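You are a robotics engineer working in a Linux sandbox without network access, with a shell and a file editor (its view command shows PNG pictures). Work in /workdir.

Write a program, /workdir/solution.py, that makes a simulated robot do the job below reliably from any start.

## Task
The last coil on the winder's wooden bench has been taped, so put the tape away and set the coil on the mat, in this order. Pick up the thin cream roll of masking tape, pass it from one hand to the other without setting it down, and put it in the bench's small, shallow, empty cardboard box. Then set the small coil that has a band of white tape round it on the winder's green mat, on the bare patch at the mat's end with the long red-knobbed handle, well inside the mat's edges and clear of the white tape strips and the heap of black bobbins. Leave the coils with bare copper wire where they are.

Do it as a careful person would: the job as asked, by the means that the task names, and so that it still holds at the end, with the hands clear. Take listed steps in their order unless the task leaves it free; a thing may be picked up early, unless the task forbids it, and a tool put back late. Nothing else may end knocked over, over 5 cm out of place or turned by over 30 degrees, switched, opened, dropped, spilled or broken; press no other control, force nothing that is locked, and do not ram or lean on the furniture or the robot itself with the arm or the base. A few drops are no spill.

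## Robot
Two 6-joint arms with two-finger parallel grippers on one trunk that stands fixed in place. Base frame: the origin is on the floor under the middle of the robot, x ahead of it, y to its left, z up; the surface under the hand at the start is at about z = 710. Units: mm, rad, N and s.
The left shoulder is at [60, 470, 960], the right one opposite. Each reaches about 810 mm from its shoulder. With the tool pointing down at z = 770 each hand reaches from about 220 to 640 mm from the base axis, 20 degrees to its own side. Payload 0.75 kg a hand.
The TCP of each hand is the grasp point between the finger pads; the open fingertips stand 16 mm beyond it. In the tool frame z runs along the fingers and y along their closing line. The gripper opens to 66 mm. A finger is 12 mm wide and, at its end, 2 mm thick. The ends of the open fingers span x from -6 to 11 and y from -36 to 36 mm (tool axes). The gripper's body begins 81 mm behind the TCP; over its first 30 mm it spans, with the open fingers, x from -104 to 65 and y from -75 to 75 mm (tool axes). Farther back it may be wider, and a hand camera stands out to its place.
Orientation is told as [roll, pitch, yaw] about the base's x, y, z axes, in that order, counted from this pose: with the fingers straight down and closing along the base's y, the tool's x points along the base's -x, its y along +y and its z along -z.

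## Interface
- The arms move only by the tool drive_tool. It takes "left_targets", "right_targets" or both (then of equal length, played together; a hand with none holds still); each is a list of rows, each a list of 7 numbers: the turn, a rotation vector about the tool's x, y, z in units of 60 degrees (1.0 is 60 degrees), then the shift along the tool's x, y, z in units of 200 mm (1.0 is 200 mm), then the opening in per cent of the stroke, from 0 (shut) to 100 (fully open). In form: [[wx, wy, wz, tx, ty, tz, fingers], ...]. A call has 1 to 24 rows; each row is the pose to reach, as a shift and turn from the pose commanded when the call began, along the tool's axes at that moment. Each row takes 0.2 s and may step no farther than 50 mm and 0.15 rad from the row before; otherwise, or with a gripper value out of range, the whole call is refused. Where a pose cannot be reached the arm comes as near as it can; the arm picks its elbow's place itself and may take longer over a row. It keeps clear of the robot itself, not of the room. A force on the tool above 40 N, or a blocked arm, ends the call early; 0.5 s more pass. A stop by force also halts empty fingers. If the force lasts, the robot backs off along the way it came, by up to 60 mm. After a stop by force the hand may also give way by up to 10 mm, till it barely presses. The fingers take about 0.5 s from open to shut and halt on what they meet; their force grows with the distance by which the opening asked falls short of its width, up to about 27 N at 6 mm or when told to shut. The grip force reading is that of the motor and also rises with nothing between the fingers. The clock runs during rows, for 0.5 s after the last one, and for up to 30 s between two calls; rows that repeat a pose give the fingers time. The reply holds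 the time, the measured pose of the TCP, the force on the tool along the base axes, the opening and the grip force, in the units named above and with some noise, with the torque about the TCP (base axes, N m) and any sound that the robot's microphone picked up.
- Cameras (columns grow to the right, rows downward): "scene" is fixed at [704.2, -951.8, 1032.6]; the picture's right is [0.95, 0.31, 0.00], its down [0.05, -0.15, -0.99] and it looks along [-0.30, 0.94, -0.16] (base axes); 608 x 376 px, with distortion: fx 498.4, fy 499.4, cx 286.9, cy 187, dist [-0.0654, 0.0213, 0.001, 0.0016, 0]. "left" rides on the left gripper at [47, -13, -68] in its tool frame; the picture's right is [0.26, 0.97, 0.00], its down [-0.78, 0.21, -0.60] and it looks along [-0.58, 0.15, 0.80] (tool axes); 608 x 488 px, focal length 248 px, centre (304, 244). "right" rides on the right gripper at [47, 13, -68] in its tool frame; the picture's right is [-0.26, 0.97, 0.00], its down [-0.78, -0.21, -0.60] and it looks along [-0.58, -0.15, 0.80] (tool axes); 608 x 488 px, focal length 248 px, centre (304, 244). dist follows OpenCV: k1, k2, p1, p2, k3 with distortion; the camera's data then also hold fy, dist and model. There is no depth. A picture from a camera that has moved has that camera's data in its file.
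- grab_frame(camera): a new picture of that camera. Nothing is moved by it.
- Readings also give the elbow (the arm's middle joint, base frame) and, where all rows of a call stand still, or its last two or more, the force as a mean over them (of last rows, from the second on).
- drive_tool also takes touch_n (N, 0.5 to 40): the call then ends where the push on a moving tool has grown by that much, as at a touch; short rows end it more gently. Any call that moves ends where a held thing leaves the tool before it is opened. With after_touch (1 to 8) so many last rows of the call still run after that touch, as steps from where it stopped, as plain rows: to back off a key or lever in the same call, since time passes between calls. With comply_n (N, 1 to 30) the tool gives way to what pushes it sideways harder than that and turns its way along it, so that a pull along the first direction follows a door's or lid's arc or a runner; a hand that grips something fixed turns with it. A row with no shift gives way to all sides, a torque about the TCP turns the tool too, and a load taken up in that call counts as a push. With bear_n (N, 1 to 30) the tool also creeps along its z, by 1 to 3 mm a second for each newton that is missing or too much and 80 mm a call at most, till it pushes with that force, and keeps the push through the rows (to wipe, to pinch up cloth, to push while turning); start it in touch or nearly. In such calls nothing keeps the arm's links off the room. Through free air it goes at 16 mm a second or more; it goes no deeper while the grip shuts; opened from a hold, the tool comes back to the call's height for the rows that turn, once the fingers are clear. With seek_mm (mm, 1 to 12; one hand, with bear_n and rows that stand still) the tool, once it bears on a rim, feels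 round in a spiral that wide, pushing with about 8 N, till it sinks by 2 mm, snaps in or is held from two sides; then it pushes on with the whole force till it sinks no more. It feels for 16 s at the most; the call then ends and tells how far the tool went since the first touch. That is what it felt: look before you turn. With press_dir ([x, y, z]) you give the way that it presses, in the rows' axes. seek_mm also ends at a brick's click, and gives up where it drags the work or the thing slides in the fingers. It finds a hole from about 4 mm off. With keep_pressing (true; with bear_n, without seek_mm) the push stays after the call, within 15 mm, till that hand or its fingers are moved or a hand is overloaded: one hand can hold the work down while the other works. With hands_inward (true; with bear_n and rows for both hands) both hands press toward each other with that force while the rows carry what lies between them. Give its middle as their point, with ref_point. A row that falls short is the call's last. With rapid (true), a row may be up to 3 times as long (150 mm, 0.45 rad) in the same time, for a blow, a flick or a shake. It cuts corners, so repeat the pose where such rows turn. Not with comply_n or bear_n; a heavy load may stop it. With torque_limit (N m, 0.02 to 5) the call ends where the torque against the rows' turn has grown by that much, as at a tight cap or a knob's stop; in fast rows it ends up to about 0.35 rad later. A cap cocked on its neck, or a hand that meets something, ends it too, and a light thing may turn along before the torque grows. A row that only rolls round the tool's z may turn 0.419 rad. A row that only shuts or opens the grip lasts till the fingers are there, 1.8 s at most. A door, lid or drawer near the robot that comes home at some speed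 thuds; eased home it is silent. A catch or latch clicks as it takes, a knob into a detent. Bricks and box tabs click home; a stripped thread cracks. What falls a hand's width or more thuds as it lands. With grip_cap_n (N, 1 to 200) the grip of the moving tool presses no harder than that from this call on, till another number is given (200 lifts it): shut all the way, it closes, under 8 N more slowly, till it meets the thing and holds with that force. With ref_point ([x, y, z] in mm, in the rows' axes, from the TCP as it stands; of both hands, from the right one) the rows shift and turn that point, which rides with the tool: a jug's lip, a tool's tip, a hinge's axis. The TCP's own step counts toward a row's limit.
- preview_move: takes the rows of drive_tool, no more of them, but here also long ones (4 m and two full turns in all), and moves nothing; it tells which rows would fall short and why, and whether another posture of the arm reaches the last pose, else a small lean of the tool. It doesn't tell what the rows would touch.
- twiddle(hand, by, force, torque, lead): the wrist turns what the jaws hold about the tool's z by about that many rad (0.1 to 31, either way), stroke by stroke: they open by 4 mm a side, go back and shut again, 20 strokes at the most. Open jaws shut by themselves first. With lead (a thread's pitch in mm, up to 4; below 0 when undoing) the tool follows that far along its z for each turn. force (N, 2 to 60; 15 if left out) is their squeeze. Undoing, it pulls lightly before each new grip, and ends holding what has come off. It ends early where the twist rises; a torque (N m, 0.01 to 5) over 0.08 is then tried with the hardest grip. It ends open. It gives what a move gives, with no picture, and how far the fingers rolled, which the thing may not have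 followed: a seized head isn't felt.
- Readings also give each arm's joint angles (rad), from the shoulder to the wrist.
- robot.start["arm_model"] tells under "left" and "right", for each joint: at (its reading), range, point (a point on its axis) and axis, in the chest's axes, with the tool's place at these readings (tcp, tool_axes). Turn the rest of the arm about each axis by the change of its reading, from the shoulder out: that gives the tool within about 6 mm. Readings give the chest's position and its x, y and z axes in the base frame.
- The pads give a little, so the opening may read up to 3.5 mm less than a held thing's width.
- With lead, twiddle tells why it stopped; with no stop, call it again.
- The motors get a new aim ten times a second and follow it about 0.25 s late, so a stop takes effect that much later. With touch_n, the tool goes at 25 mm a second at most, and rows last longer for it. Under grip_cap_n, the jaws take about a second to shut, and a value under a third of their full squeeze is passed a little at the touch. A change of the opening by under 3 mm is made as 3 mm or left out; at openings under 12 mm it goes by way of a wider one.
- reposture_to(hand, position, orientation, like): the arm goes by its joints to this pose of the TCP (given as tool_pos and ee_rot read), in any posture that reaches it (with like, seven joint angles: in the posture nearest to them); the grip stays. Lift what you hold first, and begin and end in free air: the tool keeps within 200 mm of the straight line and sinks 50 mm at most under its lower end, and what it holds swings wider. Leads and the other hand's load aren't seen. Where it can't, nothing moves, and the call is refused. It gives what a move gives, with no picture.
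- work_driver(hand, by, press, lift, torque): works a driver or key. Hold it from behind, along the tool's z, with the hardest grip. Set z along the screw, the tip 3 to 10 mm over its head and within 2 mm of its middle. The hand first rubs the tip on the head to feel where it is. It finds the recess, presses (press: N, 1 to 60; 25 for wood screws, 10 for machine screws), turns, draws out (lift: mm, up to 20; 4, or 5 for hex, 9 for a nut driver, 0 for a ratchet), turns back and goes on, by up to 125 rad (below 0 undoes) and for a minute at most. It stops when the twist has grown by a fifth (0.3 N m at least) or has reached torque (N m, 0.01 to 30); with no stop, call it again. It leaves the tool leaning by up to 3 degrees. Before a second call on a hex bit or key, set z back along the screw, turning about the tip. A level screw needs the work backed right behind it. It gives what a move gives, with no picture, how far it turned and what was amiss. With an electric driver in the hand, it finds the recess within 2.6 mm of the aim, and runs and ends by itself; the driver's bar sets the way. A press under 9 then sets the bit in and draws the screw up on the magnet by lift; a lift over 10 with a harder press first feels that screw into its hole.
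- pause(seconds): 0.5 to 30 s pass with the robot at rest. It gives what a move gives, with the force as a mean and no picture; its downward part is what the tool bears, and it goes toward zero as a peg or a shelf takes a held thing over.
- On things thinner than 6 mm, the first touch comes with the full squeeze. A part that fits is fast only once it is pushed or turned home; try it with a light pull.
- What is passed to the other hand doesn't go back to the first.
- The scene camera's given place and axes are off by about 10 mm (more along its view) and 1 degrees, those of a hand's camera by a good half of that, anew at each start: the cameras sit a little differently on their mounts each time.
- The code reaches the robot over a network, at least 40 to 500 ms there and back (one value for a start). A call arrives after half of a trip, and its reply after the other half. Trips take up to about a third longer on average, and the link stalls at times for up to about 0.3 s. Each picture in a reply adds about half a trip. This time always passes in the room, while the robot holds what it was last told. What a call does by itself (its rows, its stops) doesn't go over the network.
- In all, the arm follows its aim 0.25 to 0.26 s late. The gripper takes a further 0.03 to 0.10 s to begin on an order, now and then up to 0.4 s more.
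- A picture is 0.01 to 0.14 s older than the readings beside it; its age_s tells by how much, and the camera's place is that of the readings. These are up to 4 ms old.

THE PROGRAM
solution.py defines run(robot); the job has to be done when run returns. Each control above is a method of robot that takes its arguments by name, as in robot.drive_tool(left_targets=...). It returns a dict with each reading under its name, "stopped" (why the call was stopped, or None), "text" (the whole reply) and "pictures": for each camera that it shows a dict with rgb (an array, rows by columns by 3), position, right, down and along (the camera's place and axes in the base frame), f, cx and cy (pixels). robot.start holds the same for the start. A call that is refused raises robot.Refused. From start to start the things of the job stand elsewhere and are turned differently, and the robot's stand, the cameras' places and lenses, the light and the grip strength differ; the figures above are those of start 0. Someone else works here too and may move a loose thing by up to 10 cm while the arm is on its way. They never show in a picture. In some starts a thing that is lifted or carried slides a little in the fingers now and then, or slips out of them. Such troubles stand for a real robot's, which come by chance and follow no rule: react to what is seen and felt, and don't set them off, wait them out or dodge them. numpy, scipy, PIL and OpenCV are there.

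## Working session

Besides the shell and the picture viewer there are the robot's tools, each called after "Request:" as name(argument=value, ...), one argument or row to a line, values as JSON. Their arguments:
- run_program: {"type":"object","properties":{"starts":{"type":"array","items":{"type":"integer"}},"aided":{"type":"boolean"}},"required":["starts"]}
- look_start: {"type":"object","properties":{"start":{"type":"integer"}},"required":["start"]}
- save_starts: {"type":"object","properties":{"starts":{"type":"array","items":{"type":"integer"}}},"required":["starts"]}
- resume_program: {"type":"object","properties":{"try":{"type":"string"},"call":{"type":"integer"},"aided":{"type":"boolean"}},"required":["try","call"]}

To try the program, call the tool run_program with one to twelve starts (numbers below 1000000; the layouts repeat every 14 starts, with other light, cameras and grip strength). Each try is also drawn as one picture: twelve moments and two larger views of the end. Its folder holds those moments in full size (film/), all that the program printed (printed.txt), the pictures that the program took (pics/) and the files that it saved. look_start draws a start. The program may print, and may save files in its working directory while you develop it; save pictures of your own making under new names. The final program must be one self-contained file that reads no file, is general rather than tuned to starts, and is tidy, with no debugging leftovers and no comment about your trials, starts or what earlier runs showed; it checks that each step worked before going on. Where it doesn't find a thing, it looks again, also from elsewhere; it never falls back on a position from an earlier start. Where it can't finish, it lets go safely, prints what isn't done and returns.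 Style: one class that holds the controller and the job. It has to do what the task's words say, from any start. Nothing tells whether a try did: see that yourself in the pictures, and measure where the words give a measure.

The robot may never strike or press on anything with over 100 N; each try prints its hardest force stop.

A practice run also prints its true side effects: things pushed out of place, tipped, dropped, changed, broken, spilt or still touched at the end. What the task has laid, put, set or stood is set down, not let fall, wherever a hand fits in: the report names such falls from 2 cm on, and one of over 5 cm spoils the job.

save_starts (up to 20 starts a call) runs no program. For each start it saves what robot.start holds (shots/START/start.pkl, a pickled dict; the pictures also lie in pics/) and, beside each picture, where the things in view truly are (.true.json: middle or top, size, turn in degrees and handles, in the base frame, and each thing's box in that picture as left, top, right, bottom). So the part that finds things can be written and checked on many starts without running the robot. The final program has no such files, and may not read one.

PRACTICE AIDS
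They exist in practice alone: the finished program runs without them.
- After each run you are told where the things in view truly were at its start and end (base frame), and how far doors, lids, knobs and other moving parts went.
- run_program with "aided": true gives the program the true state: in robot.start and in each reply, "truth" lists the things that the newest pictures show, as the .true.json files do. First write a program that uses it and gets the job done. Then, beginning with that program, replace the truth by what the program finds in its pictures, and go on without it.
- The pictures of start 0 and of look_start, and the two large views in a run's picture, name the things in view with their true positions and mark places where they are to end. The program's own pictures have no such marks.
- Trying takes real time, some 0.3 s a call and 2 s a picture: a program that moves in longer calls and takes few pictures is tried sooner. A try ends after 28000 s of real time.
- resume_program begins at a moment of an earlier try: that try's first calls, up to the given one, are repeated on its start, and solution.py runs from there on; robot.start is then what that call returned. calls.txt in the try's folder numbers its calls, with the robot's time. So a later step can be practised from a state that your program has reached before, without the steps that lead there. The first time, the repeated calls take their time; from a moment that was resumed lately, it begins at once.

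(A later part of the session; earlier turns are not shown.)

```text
truly, parts that move: tape strip length turns from 0 (shut) to 110 (open) degrees: -0.1 at the start, -0.1 to -0.1 on the way, -0.1 at the end; tape strip length turns from 0 (shut) to 110 (open) degrees: -0.1 at the start, -0.1 to -0.1 on the way, -0.1 at the end; tape strip length turns from 0 (shut) to 110 (open) degrees: -0.1 at the start, -0.1 to -0.1 on the way, -0.1 at the end; tape strip length turns from 0 (shut) to 110 (open) degrees: -0.1 at the start, -0.1 to -0.1 on the way, -0.1 at the end; tape strip length turns from 0 (shut) to 110 (open) degrees: -0.1 at the start, -0.1 to -0.1 on the way, -0.1 at the end; turret clamp lever turns from 0 (shut) to 55 (open) degrees: -0 at the start, -0 to -0 on the way, -0 at the end; tape strip length turns from 0 (shut) to 110 (open) degrees: 0.1 at the start, 0.1 to 0.1 on the way, 0.1 at the end; tape strip length turns from 0 (shut) to 110 (open) degrees: -0.1 at the start, -0.1 to -0.1 on the way, -0.1 at the end
Done: the tape is in the box and the taped coil is on the mat.

start 4210: the program ran to its end; ended at 234 s after 95 calls; force stops 0; side effects: none; picture: runs/023_start4210/film.png
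truly, at the start (base frame, mm): started masking tape roll middle [368.0, -81.0, 714.0], turned 112.0 degrees; empty packing box middle [408.0, 148.0, 745.0], turned 180.0 degrees; taped coil middle [451.0, -224.0, 719.0], turned 136.0 degrees; green mat top [605.0, -205.0, 800.0], turned -90.0 degrees; wound coil middle [648.0, -226.0, 937.0], turned -90.0 degrees; wound coil middle [648.0, -126.0, 937.0], turned -90.0 degrees; tape strip middle [557.0, 30.0, 800.0], turned -86.0 degrees; tape strip middle [559.0, 44.0, 800.0], turned -86.0 degrees; tape strip middle [557.0, 15.0, 800.0], turned -86.0 degrees; tape strip middle [559.0, 59.0, 800.0], turned -86.0 degrees; tape strip middle [557.0, -125.0, 800.0], turned -85.0 degrees; tape strip middle [559.0, 73.0, 800.0], turned -86.0 degrees; tape strip middle [560.0, 0.0, 800.0], turned -86.0 degrees; wound coil middle [648.0, 74.0, 937.0], turned -90.0 degrees; tape strip middle [559.0, -13.0, 800.0], turned -87.0 degrees; tape strip length middle [569.0, 31.0, 800.0], turned to -0.1 degrees (shut 0.0, open 110.0)
truly, at the end (base frame, mm): started masking tape roll middle [416.0, 148.0, 718.0], turned -138.0 degrees; empty packing box middle [408.0, 148.0, 745.0], turned 180.0 degrees; taped coil middle [596.0, -222.0, 809.0], turned 151.0 degrees; green mat top [605.0, -205.0, 800.0], turned -90.0 degrees; wound coil middle [648.0, -226.0, 937.0], turned -90.0 degrees; tape strip middle [557.0, 263.0, 800.0], turned -86.0 degrees; tape strip middle [558.0, -103.0, 800.0], turned -85.0 degrees; wound coil middle [648.0, -126.0, 937.0], turned -90.0 degrees; tape strip middle [559.0, 249.0, 800.0], turned -86.0 degrees; tape strip length middle [569.0, 264.0, 800.0], turned to -0.1 degrees (shut 0.0, open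 110.0); tape strip length middle [570.0, -102.0, 800.0], turned to -0.1 degrees (shut 0.0, open 110.0); tape strip length middle [582.0, -123.0, 800.0], turned to 0.1 degrees (shut 0.0, open 110.0); brown scrap box middle [553.0, 456.0, 780.0], turned -86.0 degrees; tape strip middle [560.0, 234.0, 800.0], turned -86.0 degrees; tape strip length middle [571.0, 250.0, 800.0], turned to -0.1 degrees (shut 0.0, open 110.0); tape strip length middle [581.0, 265.0, 800.0], turned to 0.1 degrees (shut 0.0, open 110.0)
truly, parts that move: tape strip length turns from 0 (shut) to 110 (open) degrees: -0.1 at the start, -0.1 to -0.1 on the way, -0.1 at the end; tape strip length turns from 0 (shut) to 110 (open) degrees: -0.1 at the start, -0.1 to -0.1 on the way, -0.1 at the end; tape strip length turns from 0 (shut) to 110 (open) degrees: -0.1 at the start, -0.1 to -0.1 on the way, -0.1 at the end; tape strip length turns from 0 (shut) to 110 (open) degrees: 0.1 at the start, 0.1 to 0.1 on the way, 0.1 at the end; tape strip length turns from 0 (shut) to 110 (open) degrees: 0.1 at the start, 0.1 to 0.1 on the way, 0.1 at the end; tape strip length turns from 0 (shut) to 110 (open) degrees: 0 at the start, 0 to 0 on the way, 0 at the end; tape strip length turns from 0 (shut) to 110 (open) degrees: -0.1 at the start, -0.1 to -0.1 on the way, -0.1 at the end; tape strip length turns from 0 (shut) to 110 (open) degrees: 0.1 at the start, 0.1 to 0.1 on the way, 0.1 at the end
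Done: the tape is in the box and the taped coil is on the mat.

start 4211: the program ran to its end; ended at 252 s after 94 calls; force stops 0; side effects: none; picture: runs/023_start4211/film.png
truly, at the start (base frame, mm): started masking tape roll middle [412.0, -226.0, 714.0], turned -159.0 degrees; empty packing box middle [283.0, -32.0, 745.0], turned -108.0 degrees; taped coil middle [318.0, -228.0, 719.0], turned -157.0 degrees; green mat top [605.0, -255.0, 800.0], turned -90.0 degrees; tape strip middle [557.0, -20.0, 800.0], turned -86.0 degrees; tape strip middle [559.0, -6.0, 800.0], turned -86.0 degrees; tape strip middle [559.0, 9.0, 800.0], turned -86.0 degrees; tape strip middle [557.0, -35.0, 800.0], turned -86.0 degrees; tape strip middle [559.0, 23.0, 800.0], turned -86.0 degrees; tape strip middle [557.0, 39.0, 800.0], turned -87.0 degrees; tape strip middle [558.0, 54.0, 800.0], turned -87.0 degrees; tape strip middle [560.0, -49.0, 800.0], turned -86.0 degrees; tape strip middle [559.0, -63.0, 800.0], turned -87.0 degrees; tape strip length middle [569.0, -19.0, 800.0], turned to -0.1 degrees (shut 0.0, open 110.0); tape strip middle [560.0, 68.0, 800.0], turned -87.0 degrees; tape strip length middle [571.0, -5.0, 800.0], turned to -0.1 degrees (shut 0.0, open 110.0)
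truly, at the end (base frame, mm): started masking tape roll middle [280.0, -42.0, 718.0], turned 158.0 degrees; empty packing box middle [283.0, -32.0, 745.0], turned -108.0 degrees; taped coil middle [595.0, -269.0, 809.0], turned 61.0 degrees; green mat top [605.0, -255.0, 800.0], turned -90.0 degrees; tape strip middle [557.0, -175.0, 800.0], turned -85.0 degrees; wound coil middle [648.0, -276.0, 937.0], turned -90.0 degrees; tape strip middle [559.0, 141.0, 800.0], turned -86.0 degrees; tape strip middle [558.0, -153.0, 800.0], turned -85.0 degrees; tape strip middle [559.0, 126.0, 800.0], turned -86.0 degrees; tape strip length middle [570.0, -174.0, 800.0], turned to -0.1 degrees (shut 0.0, open 110.0); wound coil middle [648.0, -176.0, 937.0], turned -90.0 degrees; tape strip middle [557.0, 112.0, 800.0], turned -87.0 degrees; tape strip length middle [572.0, 142.0, 800.0], turned to -0.1 degrees (shut 0.0, open 110.0); tape strip length middle [570.0, -152.0, 800.0], turned to -0.1 degrees (shut 0.0, open 110.0); tape strip length middle [571.0, 127.0, 800.0], turned to -0.1 degrees (shut 0.0, open 110.0); tape strip length middle [582.0, -173.0, 800.0], turned to 0.1 degrees (shut 0.0, open 110.0)
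truly, parts that move: tape strip length turns from 0 (shut) to 110 (open) degrees: -0.1 at the start, -0.1 to -0.1 on the way, -0.1 at the end; tape strip length turns from 0 (shut) to 110 (open) degrees: -0.1 at the start, -0.1 to -0.1 on the way, -0.1 at the end; turret clamp lever turns from 0 (shut) to 55 (open) degrees: -0 at the start, -0 to -0 on the way, -0 at the end; tape strip length turns from 0 (shut) to 110 (open) degrees: -0.1 at the start, -0.1 to -0.1 on the way, -0.1 at the end; emergency stop knob slides from 0 (shut) to 7 (open) mm: 0 at the start, 0 to 0 on the way, 0 at the end; tape strip length turns from 0 (shut) to 110 (open) degrees: -0.1 at the start, -0.1 to -0.1 on the way, -0.1 at the end; tape strip length turns from 0 (shut) to 110 (open) degrees: -0.1 at the start, -0.1 to -0.1 on the way, -0.1 at the end; tape strip length turns from 0 (shut) to 110 (open) degrees: 0.1 at the start, 0.1 to 0.1 on the way, 0.1 at the end
Done: the tape is in the box and the taped coil is on the mat.

start 4212: the program ran to its end; ended at 238 s after 91 calls; force stops 0; side effects: none; picture: runs/023_start4212/film.png
truly, at the start (base frame, mm): started masking tape roll middle [406.0, -151.0, 714.0], turned 44.0 degrees; empty packing box middle [310.0, 126.0, 745.0], turned -151.0 degrees; taped coil middle [360.0, -252.0, 719.0], turned 73.0 degrees; green mat top [605.0, -255.0, 800.0], turned -90.0 degrees; tape strip middle [556.0, 82.0, 800.0], turned -87.0 degrees; tape strip middle [558.0, 53.0, 800.0], turned -87.0 degrees; tape strip middle [557.0, 38.0, 800.0], turned -87.0 degrees; tape strip middle [560.0, 67.0, 800.0], turned -87.0 degrees; tape strip middle [558.0, 97.0, 800.0], turned -87.0 degrees; tape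 strip middle [559.0, 23.0, 800.0], turned -86.0 degrees; tape strip middle [557.0, 112.0, 800.0], turned -87.0 degrees; tape strip middle [559.0, 9.0, 800.0], turned -86.0 degrees; tape strip middle [559.0, -6.0, 800.0], turned -86.0 degrees; tape strip length middle [568.0, 82.0, 800.0], turned to -0.1 degrees (shut 0.0, open 110.0); tape strip middle [559.0, 126.0, 800.0], turned -86.0 degrees; tape strip length middle [570.0, 54.0, 800.0], turned to -0.1 degrees (shut 0.0, open 110.0)
truly, at the end (base frame, mm): started masking tape roll middle [316.0, 130.0, 718.0], turned -57.0 degrees; empty packing box middle [310.0, 126.0, 745.0], turned -151.0 degrees; taped coil middle [595.0, -265.0, 809.0], turned 150.0 degrees; green mat top [605.0, -255.0, 800.0], turned -90.0 degrees; wound coil middle [648.0, -176.0, 937.0], turned -90.0 degrees; wound coil middle [648.0, -276.0, 937.0], turned -90.0 degrees; tape strip length middle [582.0, -173.0, 800.0], turned to 0.1 degrees (shut 0.0, open 110.0); brown scrap box middle [553.0, 406.0, 780.0], turned -86.0 degrees; tape strip middle [557.0, 213.0, 800.0], turned -86.0 degrees; wound coil middle [648.0, 224.0, 937.0], turned -90.0 degrees; tape strip length middle [569.0, 214.0, 800.0], turned to -0.1 degrees (shut 0.0, open 110.0); tape strip middle [559.0, 199.0, 800.0], turned -86.0 degrees; turret clamp lever middle [672.0, 320.0, 914.0], turned to -0.0 degrees (shut 0.0, open 55.0); tape strip middle [560.0, -79.0, 800.0], turned -87.0 degrees; broken bobbin middle [500.0, 370.0, 723.0], turned -90.0 degrees; tape strip length middle [581.0, 215.0, 800.0], turned to 0.1 degrees (shut 0.0, open 110.0)
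truly, parts that move: tape strip length turns from 0 (shut) to 110 (open) degrees: -0.1 at the start, -0.1 to -0.1 on the way, -0.1 at the end; tape strip length turns from 0 (shut) to 110 (open) degrees: -0.1 at the start, -0.1 to -0.1 on the way, -0.1 at the end; tape strip length turns from 0 (shut) to 110 (open) degrees: 0.1 at the start, 0.1 to 0.1 on the way, 0.1 at the end; tape strip length turns from 0 (shut) to 110 (open) degrees: -0.1 at the start, -0.1 to -0.1 on the way, -0.1 at the end; tape strip length turns from 0 (shut) to 110 (open) degrees: 0.1 at the start, 0.1 to 0.1 on the way, 0.1 at the end; turret clamp lever turns from 0 (shut) to 55 (open) degrees: -0 at the start, -0 to -0 on the way, -0 at the end; tape strip length turns from 0 (shut) to 110 (open) degrees: -0.1 at the start, -0.1 to -0.1 on the way, -0.1 at the end; tape strip length turns from 0 (shut) to 110 (open) degrees: -0.1 at the start, -0.1 to -0.1 on the way, -0.1 at the end
Done: the tape is in the box and the taped coil is on the mat.

start 4204: the program ran to its end; ended at 255 s after 99 calls; force stops 0; side effects: none; picture: runs/023_start4204/film.png
truly, at the start (base frame, mm): started masking tape roll middle [518.0, -40.0, 714.0], turned 99.0 degrees; empty packing box middle [318.0, -30.0, 745.0], turned 125.0 degrees; taped coil middle [392.0, -214.0, 719.0], turned 23.0 degrees; green mat top [605.0, -205.0, 800.0], turned -90.0 degrees; wound coil middle [648.0, -226.0, 937.0], turned -90.0 degrees; tape strip middle [557.0, 30.0, 800.0], turned -86.0 degrees; tape strip middle [559.0, 59.0, 800.0], turned -86.0 degrees; tape strip middle [559.0, 44.0, 800.0], turned -86.0 degrees; tape strip middle [557.0, 88.0, 800.0], turned -87.0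 degrees; tape strip middle [559.0, 73.0, 800.0], turned -86.0 degrees; tape strip middle [557.0, 15.0, 800.0], turned -86.0 degrees; tape strip middle [558.0, 103.0, 800.0], turned -87.0 degrees; tape strip middle [560.0, 117.0, 800.0], turned -87.0 degrees; tape strip middle [556.0, 132.0, 800.0], turned -87.0 degrees; tape strip middle [560.0, 0.0, 800.0], turned -86.0 degrees; tape strip length middle [569.0, 31.0, 800.0], turned to -0.1 degrees (shut 0.0, open 110.0)
truly, at the end (base frame, mm): started masking tape roll middle [327.0, -118.0, 718.0], turned 132.0 degrees; empty packing box middle [327.0, -115.0, 745.0], turned 125.0 degrees; taped coil middle [595.0, -221.0, 809.0], turned -120.0 degrees; green mat top [605.0, -205.0, 800.0], turned -90.0 degrees; tape strip middle [557.0, 263.0, 800.0], turned -86.0 degrees; tape strip middle [556.0, 132.0, 800.0], turned -87.0 degrees; tape strip length middle [569.0, 264.0, 800.0], turned to -0.1 degrees (shut 0.0, open 110.0); wound coil middle [648.0, -226.0, 937.0], turned -90.0 degrees; tape strip middle [560.0, 117.0, 800.0], turned -87.0 degrees; tape strip length middle [568.0, 132.0, 800.0], turned to -0.1 degrees (shut 0.0, open 110.0); tape strip middle [558.0, 103.0, 800.0], turned -87.0 degrees; tape strip length middle [582.0, 149.0, 800.0], turned to 0.1 degrees (shut 0.0, open 110.0); tape strip length middle [572.0, 118.0, 800.0], turned to -0.1 degrees (shut 0.0, open 110.0); tape strip length middle [580.0, 133.0, 800.0], turned to 0.1 degrees (shut 0.0, open 110.0); tape strip middle [557.0, 88.0, 800.0], turned -87.0 degrees; loosely wound reject coil middle [267.0, -320.0, 719.0], turned -90.0 degrees
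truly, parts that move: tape strip length turns from 0 (shut) to 110 (open) degrees: -0.1 at the start, -0.1 to -0.1 on the way, -0.1 at the end; turret clamp lever turns from 0 (shut) to 55 (open) degrees: -0 at the start, -0 to -0 on the way, -0 at the end; tape strip length turns from 0 (shut) to 110 (open) degrees: -0.1 at the start, -0.1 to -0.1 on the way, -0.1 at the end; tape strip length turns from 0 (shut) to 110 (open) degrees: -0.1 at the start, -0.1 to -0.1 on the way, -0.1 at the end; tape strip end turns from 0 (shut) to 110 (open) degrees: 16 at the start, 0 to 49 on the way, 0 at the end; tape strip length turns from 0 (shut) to 110 (open) degrees: -0.1 at the start, -0.1 to -0.1 on the way, -0.1 at the end; tape strip length turns from 0 (shut) to 110 (open) degrees: -0.1 at the start, -0.1 to -0.1 on the way, -0.1 at the end; tape strip length turns from 0 (shut) to 110 (open) degrees: 0.1 at the start, 0.1 to 0.1 on the way, 0.1 at the end
Done: the tape is in the box and the taped coil is on the mat.

start 4213: the program ran to its end; ended at 259 s after 94 calls; force stops 0; side effects: none; picture: runs/023_start4213/film.png
truly, at the start (base frame, mm): started masking tape roll middle [467.0, 40.0, 714.0], turned 122.0 degrees; empty packing box middle [296.0, -41.0, 745.0], turned -96.0 degrees; taped coil middle [275.0, -212.0, 719.0], turned -65.0 degrees; green mat top [605.0, -205.0, 800.0], turned -90.0 degrees; wound coil middle [648.0, -226.0, 937.0], turned -90.0 degrees; wound coil middle [648.0, -126.0, 937.0], turned -90.0 degrees; loosely wound reject coil middle [253.0, -320.0, 719.0], turned -90.0 degrees; empty bobbin middle [697.0, -230.0, 812.0], turned 4.0 degrees; empty bobbin middle [700.0, -205.0, 809.0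], turned 90.0 degrees; empty bobbin middle [694.0, -178.0, 812.0], turned -91.0 degrees; wound coil middle [648.0, -26.0, 937.0], turned -90.0 degrees; empty bobbin middle [725.0, -247.0, 812.0], turned -179.0 degrees; empty bobbin middle [700.0, -154.0, 812.0], turned -11.0 degrees; wound coil middle [648.0, 74.0, 937.0], turned -90.0 degrees; empty bobbin middle [729.0, -222.0, 812.0], turned -93.0 degrees; empty bobbin middle [699.0, -132.0, 812.0], turned -15.0 degrees
truly, at the end (base frame, mm): started masking tape roll middle [300.0, -32.0, 718.0], turned 108.0 degrees; empty packing box middle [296.0, -41.0, 745.0], turned -96.0 degrees; taped coil middle [595.0, -222.0, 809.0], turned 152.0 degrees; green mat top [605.0, -205.0, 800.0], turned -90.0 degrees; tape strip middle [558.0, 147.0, 800.0], turned -87.0 degrees; wound coil middle [648.0, 174.0, 937.0], turned -90.0 degrees; tape strip middle [556.0, 132.0, 800.0], turned -87.0 degrees; wound coil middle [648.0, -226.0, 937.0], turned -90.0 degrees; tape strip length middle [572.0, 235.0, 800.0], turned to -0.1 degrees (shut 0.0, open 110.0); tape strip middle [560.0, 117.0, 800.0], turned -87.0 degrees; wound coil middle [648.0, 274.0, 937.0], turned -90.0 degrees; tape strip length middle [568.0, 132.0, 800.0], turned to -0.1 degrees (shut 0.0, open 110.0); tape strip middle [558.0, 103.0, 800.0], turned -87.0 degrees; tape strip length middle [584.0, 236.0, 800.0], turned to 0.1 degrees (shut 0.0, open 110.0); tape strip length middle [583.0, 250.0, 800.0], turned to 0.1 degrees (shut 0.0, open 110.0); tape strip length middle [572.0, 118.0, 800.0], turned to -0.1 degrees (shut 0.0, open 110.0)
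truly, parts that move: turret clamp lever turns from 0 (shut) to 55 (open) degrees: -0 at the start, -0 to -0 on the way, -0 at the end; tape strip length turns from 0 (shut) to 110 (open) degrees: 0 at the start, 0 to 0 on the way, 0 at the end; tape strip length turns from 0 (shut) to 110 (open) degrees: -0.1 at the start, -0.1 to -0.1 on the way, -0.1 at the end; tape strip length turns from 0 (shut) to 110 (open) degrees: -0.1 at the start, -0.1 to -0.1 on the way, -0.1 at the end; tape strip length turns from 0 (shut) to 110 (open) degrees: 0.1 at the start, 0.1 to 0.1 on the way, 0.1 at the end; tape strip length turns from 0 (shut) to 110 (open) degrees: 0.1 at the start, 0.1 to 0.1 on the way, 0.1 at the end; tape strip length turns from 0 (shut) to 110 (open) degrees: 0 at the start, 0 to 0 on the way, 0 at the end; tape strip length turns from 0 (shut) to 110 (open) degrees: -0.1 at the start, -0.1 to -0.1 on the way, -0.1 at the end
Done: the tape is in the box and the taped coil is on the mat.
```

View /workdir/runs/023_start4204/film.png

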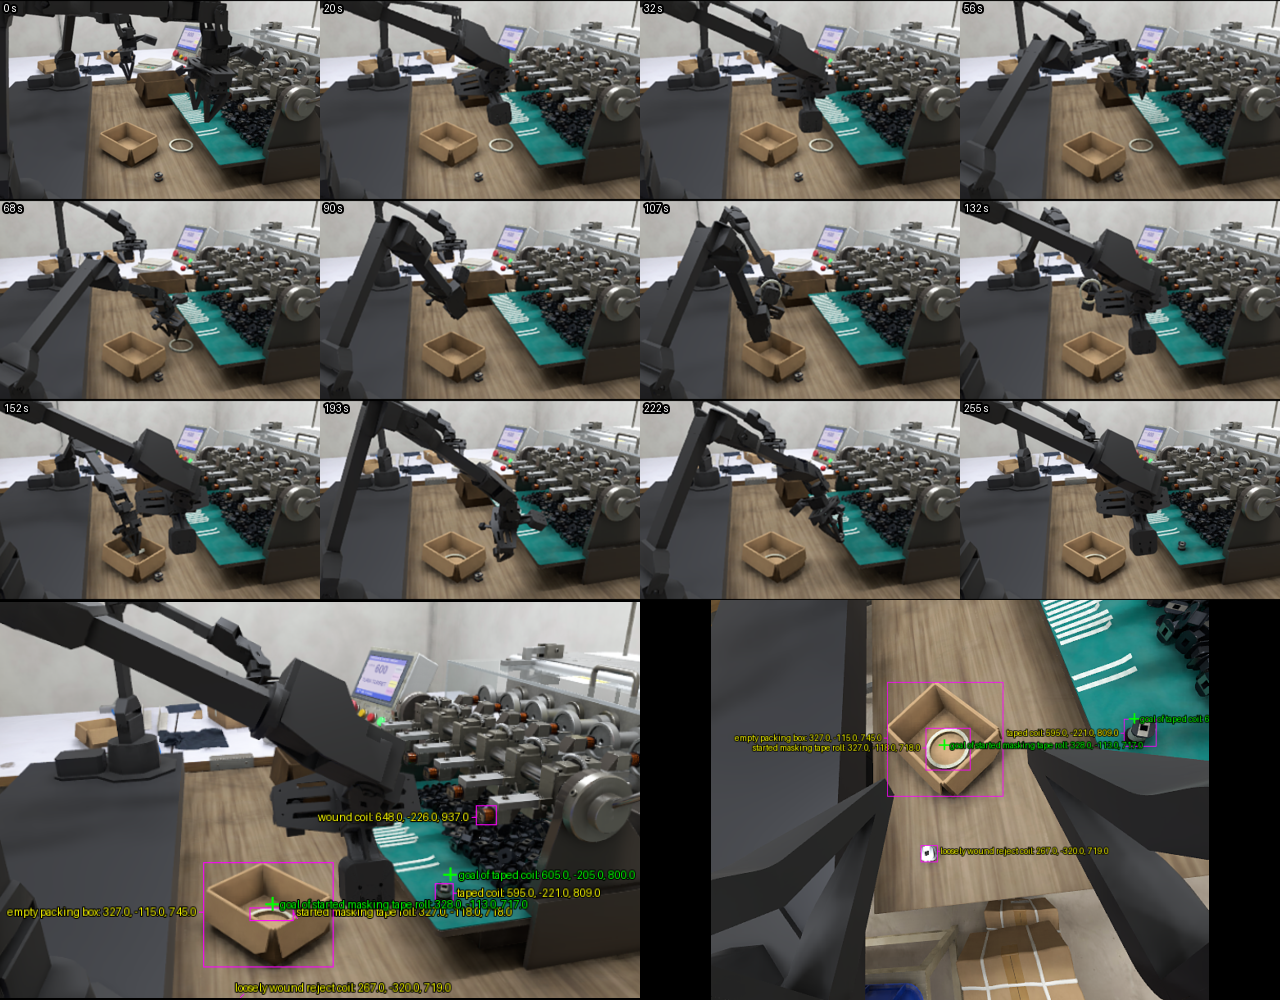

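View /workdir/runs/023_start4203/film.png

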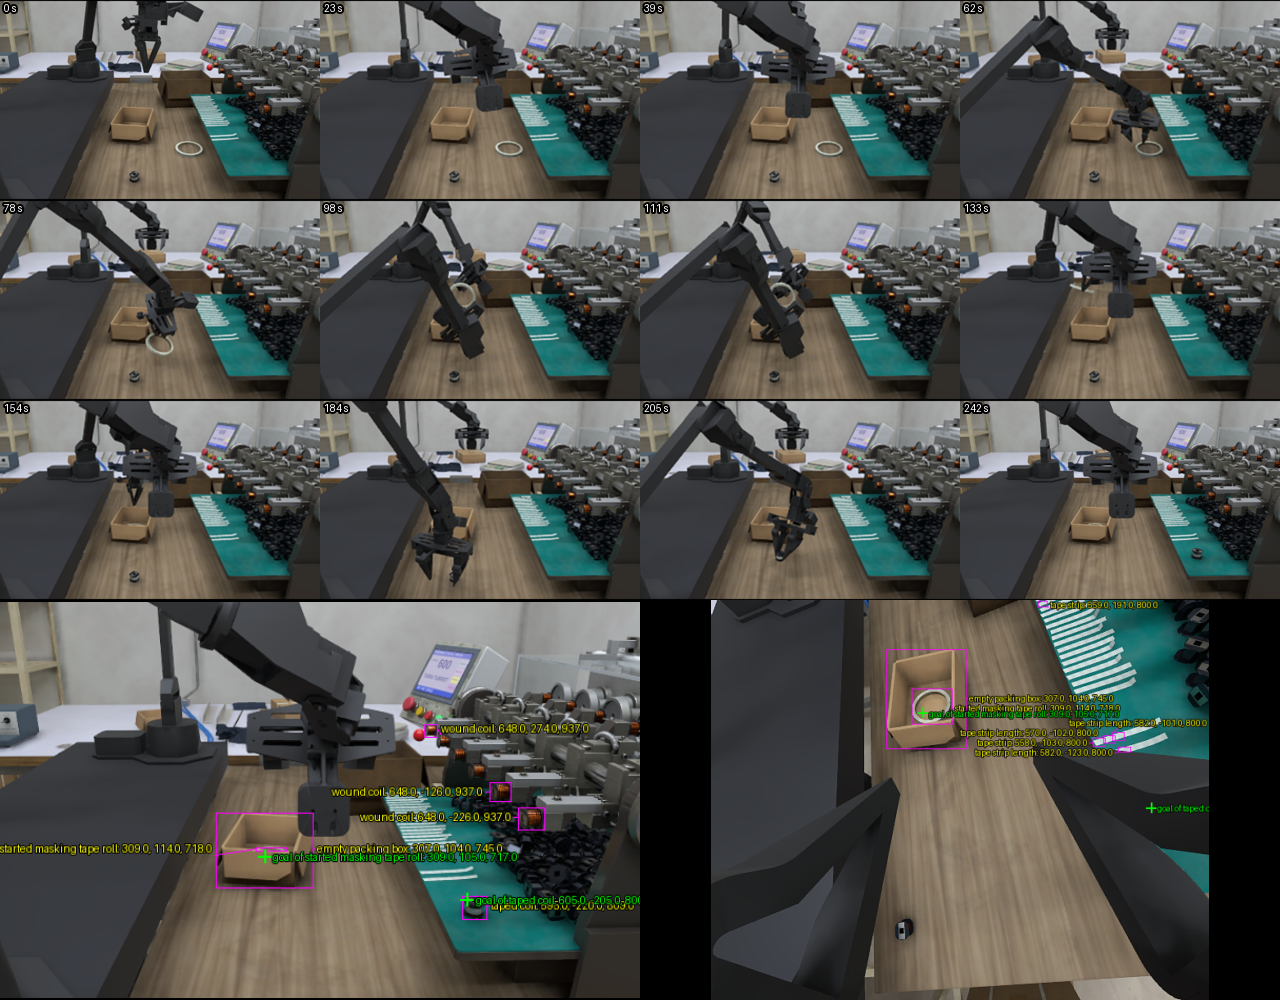

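```bash
cd /workdir && for d in runs/023_*; do echo "$d: $(cat $d/printed.txt | tr '\n' '|')"; done; ls runs/023_start4204 runs/023_start4204/pics | head -120; cut -c1-150 runs/023_start4204/calls.txt | head -100
```

```text
runs/023_start4200: Done: the tape is in the box and the taped coil is on the mat.|
runs/023_start4201: Done: the tape is in the box and the taped coil is on the mat.|
runs/023_start4202: Done: the tape is in the box and the taped coil is on the mat.|
runs/023_start4203: Done: the tape is in the box and the taped coil is on the mat.|
runs/023_start4204: Done: the tape is in the box and the taped coil is on the mat.|
runs/023_start4205: Done: the tape is in the box and the taped coil is on the mat.|
runs/023_start4206: Done: the tape is in the box and the taped coil is on the mat.|
runs/023_start4208: Done: the tape is in the box and the taped coil is on the mat.|
runs/023_start4210: Done: the tape is in the box and the taped coil is on the mat.|
runs/023_start4211: Done: the tape is in the box and the taped coil is on the mat.|
runs/023_start4212: Done: the tape is in the box and the taped coil is on the mat.|
runs/023_start4213: Done: the tape is in the box and the taped coil is on the mat.|
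runs/023_start4204:
calls.txt
film
film.png
pics
printed.txt
solution.py

runs/023_start4204/pics:
000_left.json
000_left.png
000_right.json
000_right.png
000_scene.json
000_scene.png
006_right.json
006_right.png
009_right.json
009_right.png
015_left.json
015_left.png
019_left.json
019_left.png
020_right.json
020_right.png
026_right.json
026_right.png
027_left.json
027_left.png
031_right.json
031_right.png
032_left.json
032_left.png
036_right.json
036_right.png
037_left.json
037_left.png
040_right.json
040_right.png
041_left.json
041_left.png
048_right.json
048_right.png
056_left.json
056_left.png
059_left.json
059_left.png
062_left.json
062_left.png
077_left.json
077_left.png
079_left.json
079_left.png
086_left.json
086_left.png
094_right.json
094_right.png
096_right.json
096_right.png
100_right.json
100_right.png
101_left.json
101_left.png
103_right.json
103_right.png
104_left.json
104_left.png
114_right.json
114_right.png
122_right.json
122_right.png
1 1.1 s reposture_to
2 1.9 s reposture_to
3 6.2 s drive_tool
4 8.9 s drive_tool
5 8.9 s grab_frame
6 13.8 s drive_tool
7 13.9 s grab_frame
8 19.9 s drive_tool
9 22.1 s drive_tool
10 26.0 s drive_tool
11 26.1 s grab_frame
12 31.9 s drive_tool
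13 34.7 s drive_tool
14 34.7 s grab_frame
15 35.1 s grab_frame
16 41.3 s drive_tool
17 46.7 s drive_tool
18 49.7 s drive_tool
19 49.8 s grab_frame
20 50.1 s grab_frame
21 56.0 s drive_tool
22 59.3 s drive_tool
23 59.4 s grab_frame
24 59.7 s grab_frame
25 61.6 s drive_tool
26 64.8 s drive_tool
27 64.8 s grab_frame
28 65.1 s grab_frame
29 67.8 s drive_tool
30 67.9 s grab_frame
31 68.1 s grab_frame
32 70.6 s drive_tool
33 72.0 s drive_tool
34 74.0 s drive_tool
35 75.8 s drive_tool
36 78.0 s drive_tool
37 78.0 s grab_frame
38 84.1 s drive_tool
39 89.5 s drive_tool
40 94.4 s drive_tool
41 99.2 s drive_tool
42 99.3 s grab_frame
43 101.4 s drive_tool
44 104.2 s drive_tool
45 104.2 s grab_frame
46 106.9 s drive_tool
47 107.0 s grab_frame
48 109.9 s drive_tool
49 111.7 s drive_tool
50 113.5 s drive_tool
51 116.7 s drive_tool
52 118.5 s drive_tool
53 124.0 s drive_tool
54 129.4 s drive_tool
55 131.8 s drive_tool
56 137.5 s drive_tool
57 141.8 s drive_tool
58 141.9 s grab_frame
59 145.3 s drive_tool
60 145.3 s grab_frame
61 148.1 s drive_tool
62 152.2 s drive_tool
63 154.0 s drive_tool
64 158.2 s drive_tool
65 160.0 s drive_tool
66 160.0 s grab_frame
67 165.8 s drive_tool
68 167.6 s drive_tool
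69 173.1 s drive_tool
70 178.5 s drive_tool
71 182.4 s drive_tool
72 182.5 s grab_frame
73 187.0 s drive_tool
74 187.0 s grab_frame
75 193.0 s drive_tool
76 197.3 s drive_tool
77 197.3 s grab_frame
78 197.7 s grab_frame
79 200.8 s drive_tool
80 200.9 s grab_frame
81 201.2 s grab_frame
82 202.9 s drive_tool
83 206.1 s drive_tool
84 208.3 s drive_tool
85 211.1 s drive_tool
86 216.6 s drive_tool
87 221.9 s drive_tool
88 224.1 s drive_tool
89 224.2 s grab_frame
90 228.6 s drive_tool
91 230.8 s drive_tool
92 233.6 s drive_tool
93 235.1 s drive_tool
94 238.5 s drive_tool
95 240.3 s drive_tool
96 240.4 s grab_frame
97 246.1 s drive_tool
98 251.5 s drive_tool
99 255.3 s drive_tool
```

Request:
run_program(
  starts=[4207,4209,700000,700015,700030,611803,700047,700062,700078,700094,700109,700124],
)

```text
start 4207: the program ran to its end; ended at 248 s after 96 calls; force stops 0; side effects: none; picture: runs/024_start4207/film.png
truly, at the start (base frame, mm): started masking tape roll middle [503.0, -91.0, 714.0], turned -75.0 degrees; empty packing box middle [295.0, -11.0, 745.0], turned 156.0 degrees; taped coil middle [477.0, -187.0, 719.0], turned 167.0 degrees; green mat top [605.0, -205.0, 800.0], turned -90.0 degrees; tape strip middle [559.0, 59.0, 800.0], turned -86.0 degrees; tape strip middle [557.0, 30.0, 800.0], turned -86.0 degrees; tape strip middle [557.0, 88.0, 800.0], turned -87.0 degrees; tape strip middle [559.0, 44.0, 800.0], turned -86.0 degrees; tape strip middle [559.0, 73.0, 800.0], turned -86.0 degrees; tape strip middle [557.0, 15.0, 800.0], turned -86.0 degrees; tape strip middle [558.0, 103.0, 800.0], turned -87.0 degrees; tape strip middle [560.0, 117.0, 800.0], turned -87.0 degrees; tape strip middle [556.0, 132.0, 800.0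], turned -87.0 degrees; tape strip middle [560.0, 0.0, 800.0], turned -86.0 degrees; tape strip length middle [569.0, 31.0, 800.0], turned to -0.1 degrees (shut 0.0, open 110.0); tape strip length middle [571.0, 59.0, 800.0], turned to -0.1 degrees (shut 0.0, open 110.0)
truly, at the end (base frame, mm): started masking tape roll middle [305.0, -12.0, 718.0], turned -155.0 degrees; empty packing box middle [295.0, -11.0, 745.0], turned 156.0 degrees; taped coil middle [592.0, -219.0, 809.0], turned 151.0 degrees; green mat top [605.0, -205.0, 800.0], turned -90.0 degrees; wound coil middle [648.0, -226.0, 937.0], turned -90.0 degrees; tape strip middle [559.0, 176.0, 800.0], turned -86.0 degrees; tape strip middle [557.0, 162.0, 800.0], turned -87.0 degrees; tape strip middle [558.0, 147.0, 800.0], turned -87.0 degrees; wound coil middle [648.0, 174.0, 937.0], turned -90.0 degrees; tape strip middle [557.0, -125.0, 800.0], turned -85.0 degrees; tape strip middle [556.0, 132.0, 800.0], turned -87.0 degrees; tape strip length middle [571.0, 177.0, 800.0], turned to -0.1 degrees (shut 0.0, open 110.0); tape strip length middle [569.0, 163.0, 800.0], turned to -0.1 degrees (shut 0.0, open 110.0); wound coil middle [648.0, 274.0, 937.0], turned -90.0 degrees; tape strip length middle [570.0, 148.0, 800.0], turned to -0.1 degrees (shut 0.0, open 110.0); wound coil middle [648.0, -126.0, 937.0], turned -90.0 degrees
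truly, parts that move: tape strip length turns from 0 (shut) to 110 (open) degrees: -0.1 at the start, -0.1 to -0.1 on the way, -0.1 at the end; tape strip length turns from 0 (shut) to 110 (open) degrees: -0.1 at the start, -0.1 to -0.1 on the way, -0.1 at the end; tape strip length turns from 0 (shut) to 110 (open) degrees: -0.1 at the start, -0.1 to -0.1 on the way, -0.1 at the end; tape strip length turns from 0 (shut) to 110 (open) degrees: -0.1 at the start, -0.1 to -0.1 on the way, -0.1 at the end; tape strip length turns from 0 (shut) to 110 (open) degrees: -0.1 at the start, -0.1 to -0.1 on the way, -0.1 at the end; tape strip length turns from 0 (shut) to 110 (open) degrees: -0.1 at the start, -0.1 to -0.1 on the way, -0.1 at the end; tape strip length turns from 0 (shut) to 110 (open) degrees: -0.1 at the start, -0.1 to -0.1 on the way, -0.1 at the end; tape strip length turns from 0 (shut) to 110 (open) degrees: -0.1 at the start, -0.1 to -0.1 on the way, -0.1 at the end
Done: the tape is in the box and the taped coil is on the mat.

start 4209: the program ran to its end; ended at 269 s after 97 calls; force stops 0; side effects: none; picture: runs/024_start4209/film.png
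truly, at the start (base frame, mm): started masking tape roll middle [481.0, -97.0, 714.0], turned 1.0 degrees; empty packing box middle [285.0, -75.0, 745.0], turned 113.0 degrees; taped coil middle [248.0, -242.0, 719.0], turned 50.0 degrees; green mat top [605.0, -255.0, 800.0], turned -90.0 degrees; tape strip middle [557.0, -20.0, 800.0], turned -86.0 degrees; tape strip middle [559.0, -6.0, 800.0], turned -86.0 degrees; tape strip middle [559.0, 9.0, 800.0], turned -86.0 degrees; tape strip middle [557.0, -35.0, 800.0], turned -86.0 degrees; tape strip middle [559.0, 23.0, 800.0], turned -86.0 degrees; tape strip middle [557.0, 39.0, 800.0], turned -87.0 degrees; tape strip middle [560.0, -49.0, 800.0], turned -86.0 degrees; tape strip middle [558.0, 54.0, 800.0], turned -87.0 degrees; tape strip middle [559.0, -63.0, 800.0], turned -87.0 degrees; tape strip length middle [569.0, -19.0, 800.0], turned to -0.1 degrees (shut 0.0, open 110.0); tape strip length middle [571.0, -5.0, 800.0], turned to -0.1 degrees (shut 0.0, open 110.0); tape strip length middle [571.0, 10.0, 800.0], turned to -0.1 degrees (shut 0.0, open 110.0)
truly, at the end (base frame, mm): started masking tape roll middle [290.0, -82.0, 718.0], turned 155.0 degrees; empty packing box middle [285.0, -75.0, 745.0], turned 113.0 degrees; taped coil middle [596.0, -269.0, 809.0], turned -122.0 degrees; green mat top [605.0, -255.0, 800.0], turned -90.0 degrees; wound coil middle [648.0, -276.0, 937.0], turned -90.0 degrees; wound coil middle [648.0, 224.0, 937.0], turned -90.0 degrees; tape strip middle [559.0, 126.0, 800.0], turned -86.0 degrees; tape strip middle [557.0, -175.0, 800.0], turned -85.0 degrees; tape strip middle [557.0, 112.0, 800.0], turned -87.0 degrees; tape strip length middle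 [572.0, 142.0, 800.0], turned to -0.1 degrees (shut 0.0, open 110.0); tape strip length middle [571.0, 127.0, 800.0], turned to -0.1 degrees (shut 0.0, open 110.0); tape strip middle [558.0, 98.0, 800.0], turned -87.0 degrees; tape strip length middle [569.0, 113.0, 800.0], turned to -0.1 degrees (shut 0.0, open 110.0); tape strip length middle [570.0, -174.0, 800.0], turned to -0.1 degrees (shut 0.0, open 110.0); wound coil middle [648.0, -176.0, 937.0], turned -90.0 degrees; tape strip length middle [584.0, 143.0, 800.0], turned to 0.1 degrees (shut 0.0, open 110.0)
truly, parts that move: tape strip length turns from 0 (shut) to 110 (open) degrees: -0.1 at the start, -0.1 to -0.1 on the way, -0.1 at the end; tape strip length turns from 0 (shut) to 110 (open) degrees: -0.1 at the start, -0.1 to -0.1 on the way, -0.1 at the end; tape strip length turns from 0 (shut) to 110 (open) degrees: -0.1 at the start, -0.1 to -0.1 on the way, -0.1 at the end; red stop button slides from 0 (shut) to 4 (open) mm: -0 at the start, -0 to -0 on the way, -0 at the end; tape strip length turns from 0 (shut) to 110 (open) degrees: -0.1 at the start, -0.1 to -0.1 on the way, -0.1 at the end; emergency stop knob slides from 0 (shut) to 7 (open) mm: 0 at the start, 0 to 0 on the way, 0 at the end; tape strip length turns from 0 (shut) to 110 (open) degrees: 0.1 at the start, 0.1 to 0.1 on the way, 0.1 at the end; yellow reset button slides from 0 (shut) to 4 (open) mm: -0 at the start, -0 to -0 on the way, -0 at the end
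Done: the tape is in the box and the taped coil is on the mat.

start 700000: the program ran to its end; ended at 252 s after 95 calls; force stops 0; side effects: none; picture: runs/024_start700000/film.png
truly, at the start (base frame, mm): started masking tape roll middle [550.0, -203.0, 714.0], turned -63.0 degrees; empty packing box middle [328.0, 27.0, 745.0], turned -28.0 degrees; taped coil middle [428.0, -291.0, 719.0], turned -122.0 degrees; green mat top [655.0, -305.0, 800.0], turned -90.0 degrees; tape strip middle [609.0, -27.0, 800.0], turned -86.0 degrees; tape strip middle [609.0, -41.0, 800.0], turned -86.0 degrees; tape strip middle [609.0, -56.0, 800.0], turned -86.0 degrees; tape strip middle [607.0, -70.0, 800.0], turned -86.0 degrees; tape strip middle [607.0, -85.0, 800.0], turned -86.0 degrees; tape strip middle [608.0, 47.0, 800.0], turned -87.0 degrees; tape strip middle [607.0, 62.0, 800.0], turned -87.0 degrees; tape strip middle [610.0, -100.0, 800.0], turned -86.0 degrees; tape strip length middle [621.0, -55.0, 800.0], turned to -0.1 degrees (shut 0.0, open 110.0); tape strip length middle [619.0, -69.0, 800.0], turned to -0.1 degrees (shut 0.0, open 110.0); tape strip middle [609.0, -113.0, 800.0], turned -87.0 degrees; tape strip middle [609.0, 76.0, 800.0], turned -86.0 degrees
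truly, at the end (base frame, mm): started masking tape roll middle [335.0, 20.0, 718.0], turned 179.0 degrees; empty packing box middle [328.0, 27.0, 745.0], turned -28.0 degrees; taped coil middle [645.0, -322.0, 809.0], turned -32.0 degrees; green mat top [655.0, -305.0, 800.0], turned -90.0 degrees; tape strip middle [610.0, -129.0, 800.0], turned -87.0 degrees; tape strip middle [609.0, -113.0, 800.0], turned -87.0 degrees; tape strip middle [607.0, 163.0, 800.0], turned -86.0 degrees; wound coil middle [698.0, -226.0, 937.0], turned -90.0 degrees; tape strip length middle [622.0, -128.0, 800.0], turned to -0.1 degrees (shut 0.0, open 110.0); tape strip middle [610.0, -100.0, 800.0], turned -86.0 degrees; tape strip middle [609.0, 149.0, 800.0], turned -86.0 degrees; tape strip middle [607.0, -85.0, 800.0], turned -86.0 degrees; tape strip length middle [622.0, -113.0, 800.0], turned to -0.1 degrees (shut 0.0, open 110.0); tape strip length middle [619.0, 164.0, 800.0], turned to -0.1 degrees (shut 0.0, open 110.0); tape strip middle [610.0, 134.0, 800.0], turned -86.0 degrees; tape strip length middle [622.0, -99.0, 800.0], turned to -0.1 degrees (shut 0.0, open 110.0)
truly, parts that move: tape strip length turns from 0 (shut) to 110 (open) degrees: -0.1 at the start, -0.1 to -0.1 on the way, -0.1 at the end; tape strip length turns from 0 (shut) to 110 (open) degrees: -0.1 at the start, -0.1 to -0.1 on the way, -0.1 at the end; tape strip length turns from 0 (shut) to 110 (open) degrees: -0.1 at the start, -0.1 to -0.1 on the way, -0.1 at the end; tape strip length turns from 0 (shut) to 110 (open) degrees: -0.1 at the start, -0.1 to -0.1 on the way, -0.1 at the end; tape strip length turns from 0 (shut) to 110 (open) degrees: -0.1 at the start, -0.1 to -0.1 on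 the way, -0.1 at the end; tape strip length turns from 0 (shut) to 110 (open) degrees: 0.1 at the start, 0.1 to 0.1 on the way, 0.1 at the end; tape strip length turns from 0 (shut) to 110 (open) degrees: -0.1 at the start, -0.1 to -0.1 on the way, -0.1 at the end; tape strip length turns from 0 (shut) to 110 (open) degrees: 0.1 at the start, 0.1 to 0.1 on the way, 0.1 at the end
Done: the tape is in the box and the taped coil is on the mat.

start 700015: the program ran to its end; ended at 236 s after 94 calls; force stops 0; side effects: none; picture: runs/024_start700015/film.png
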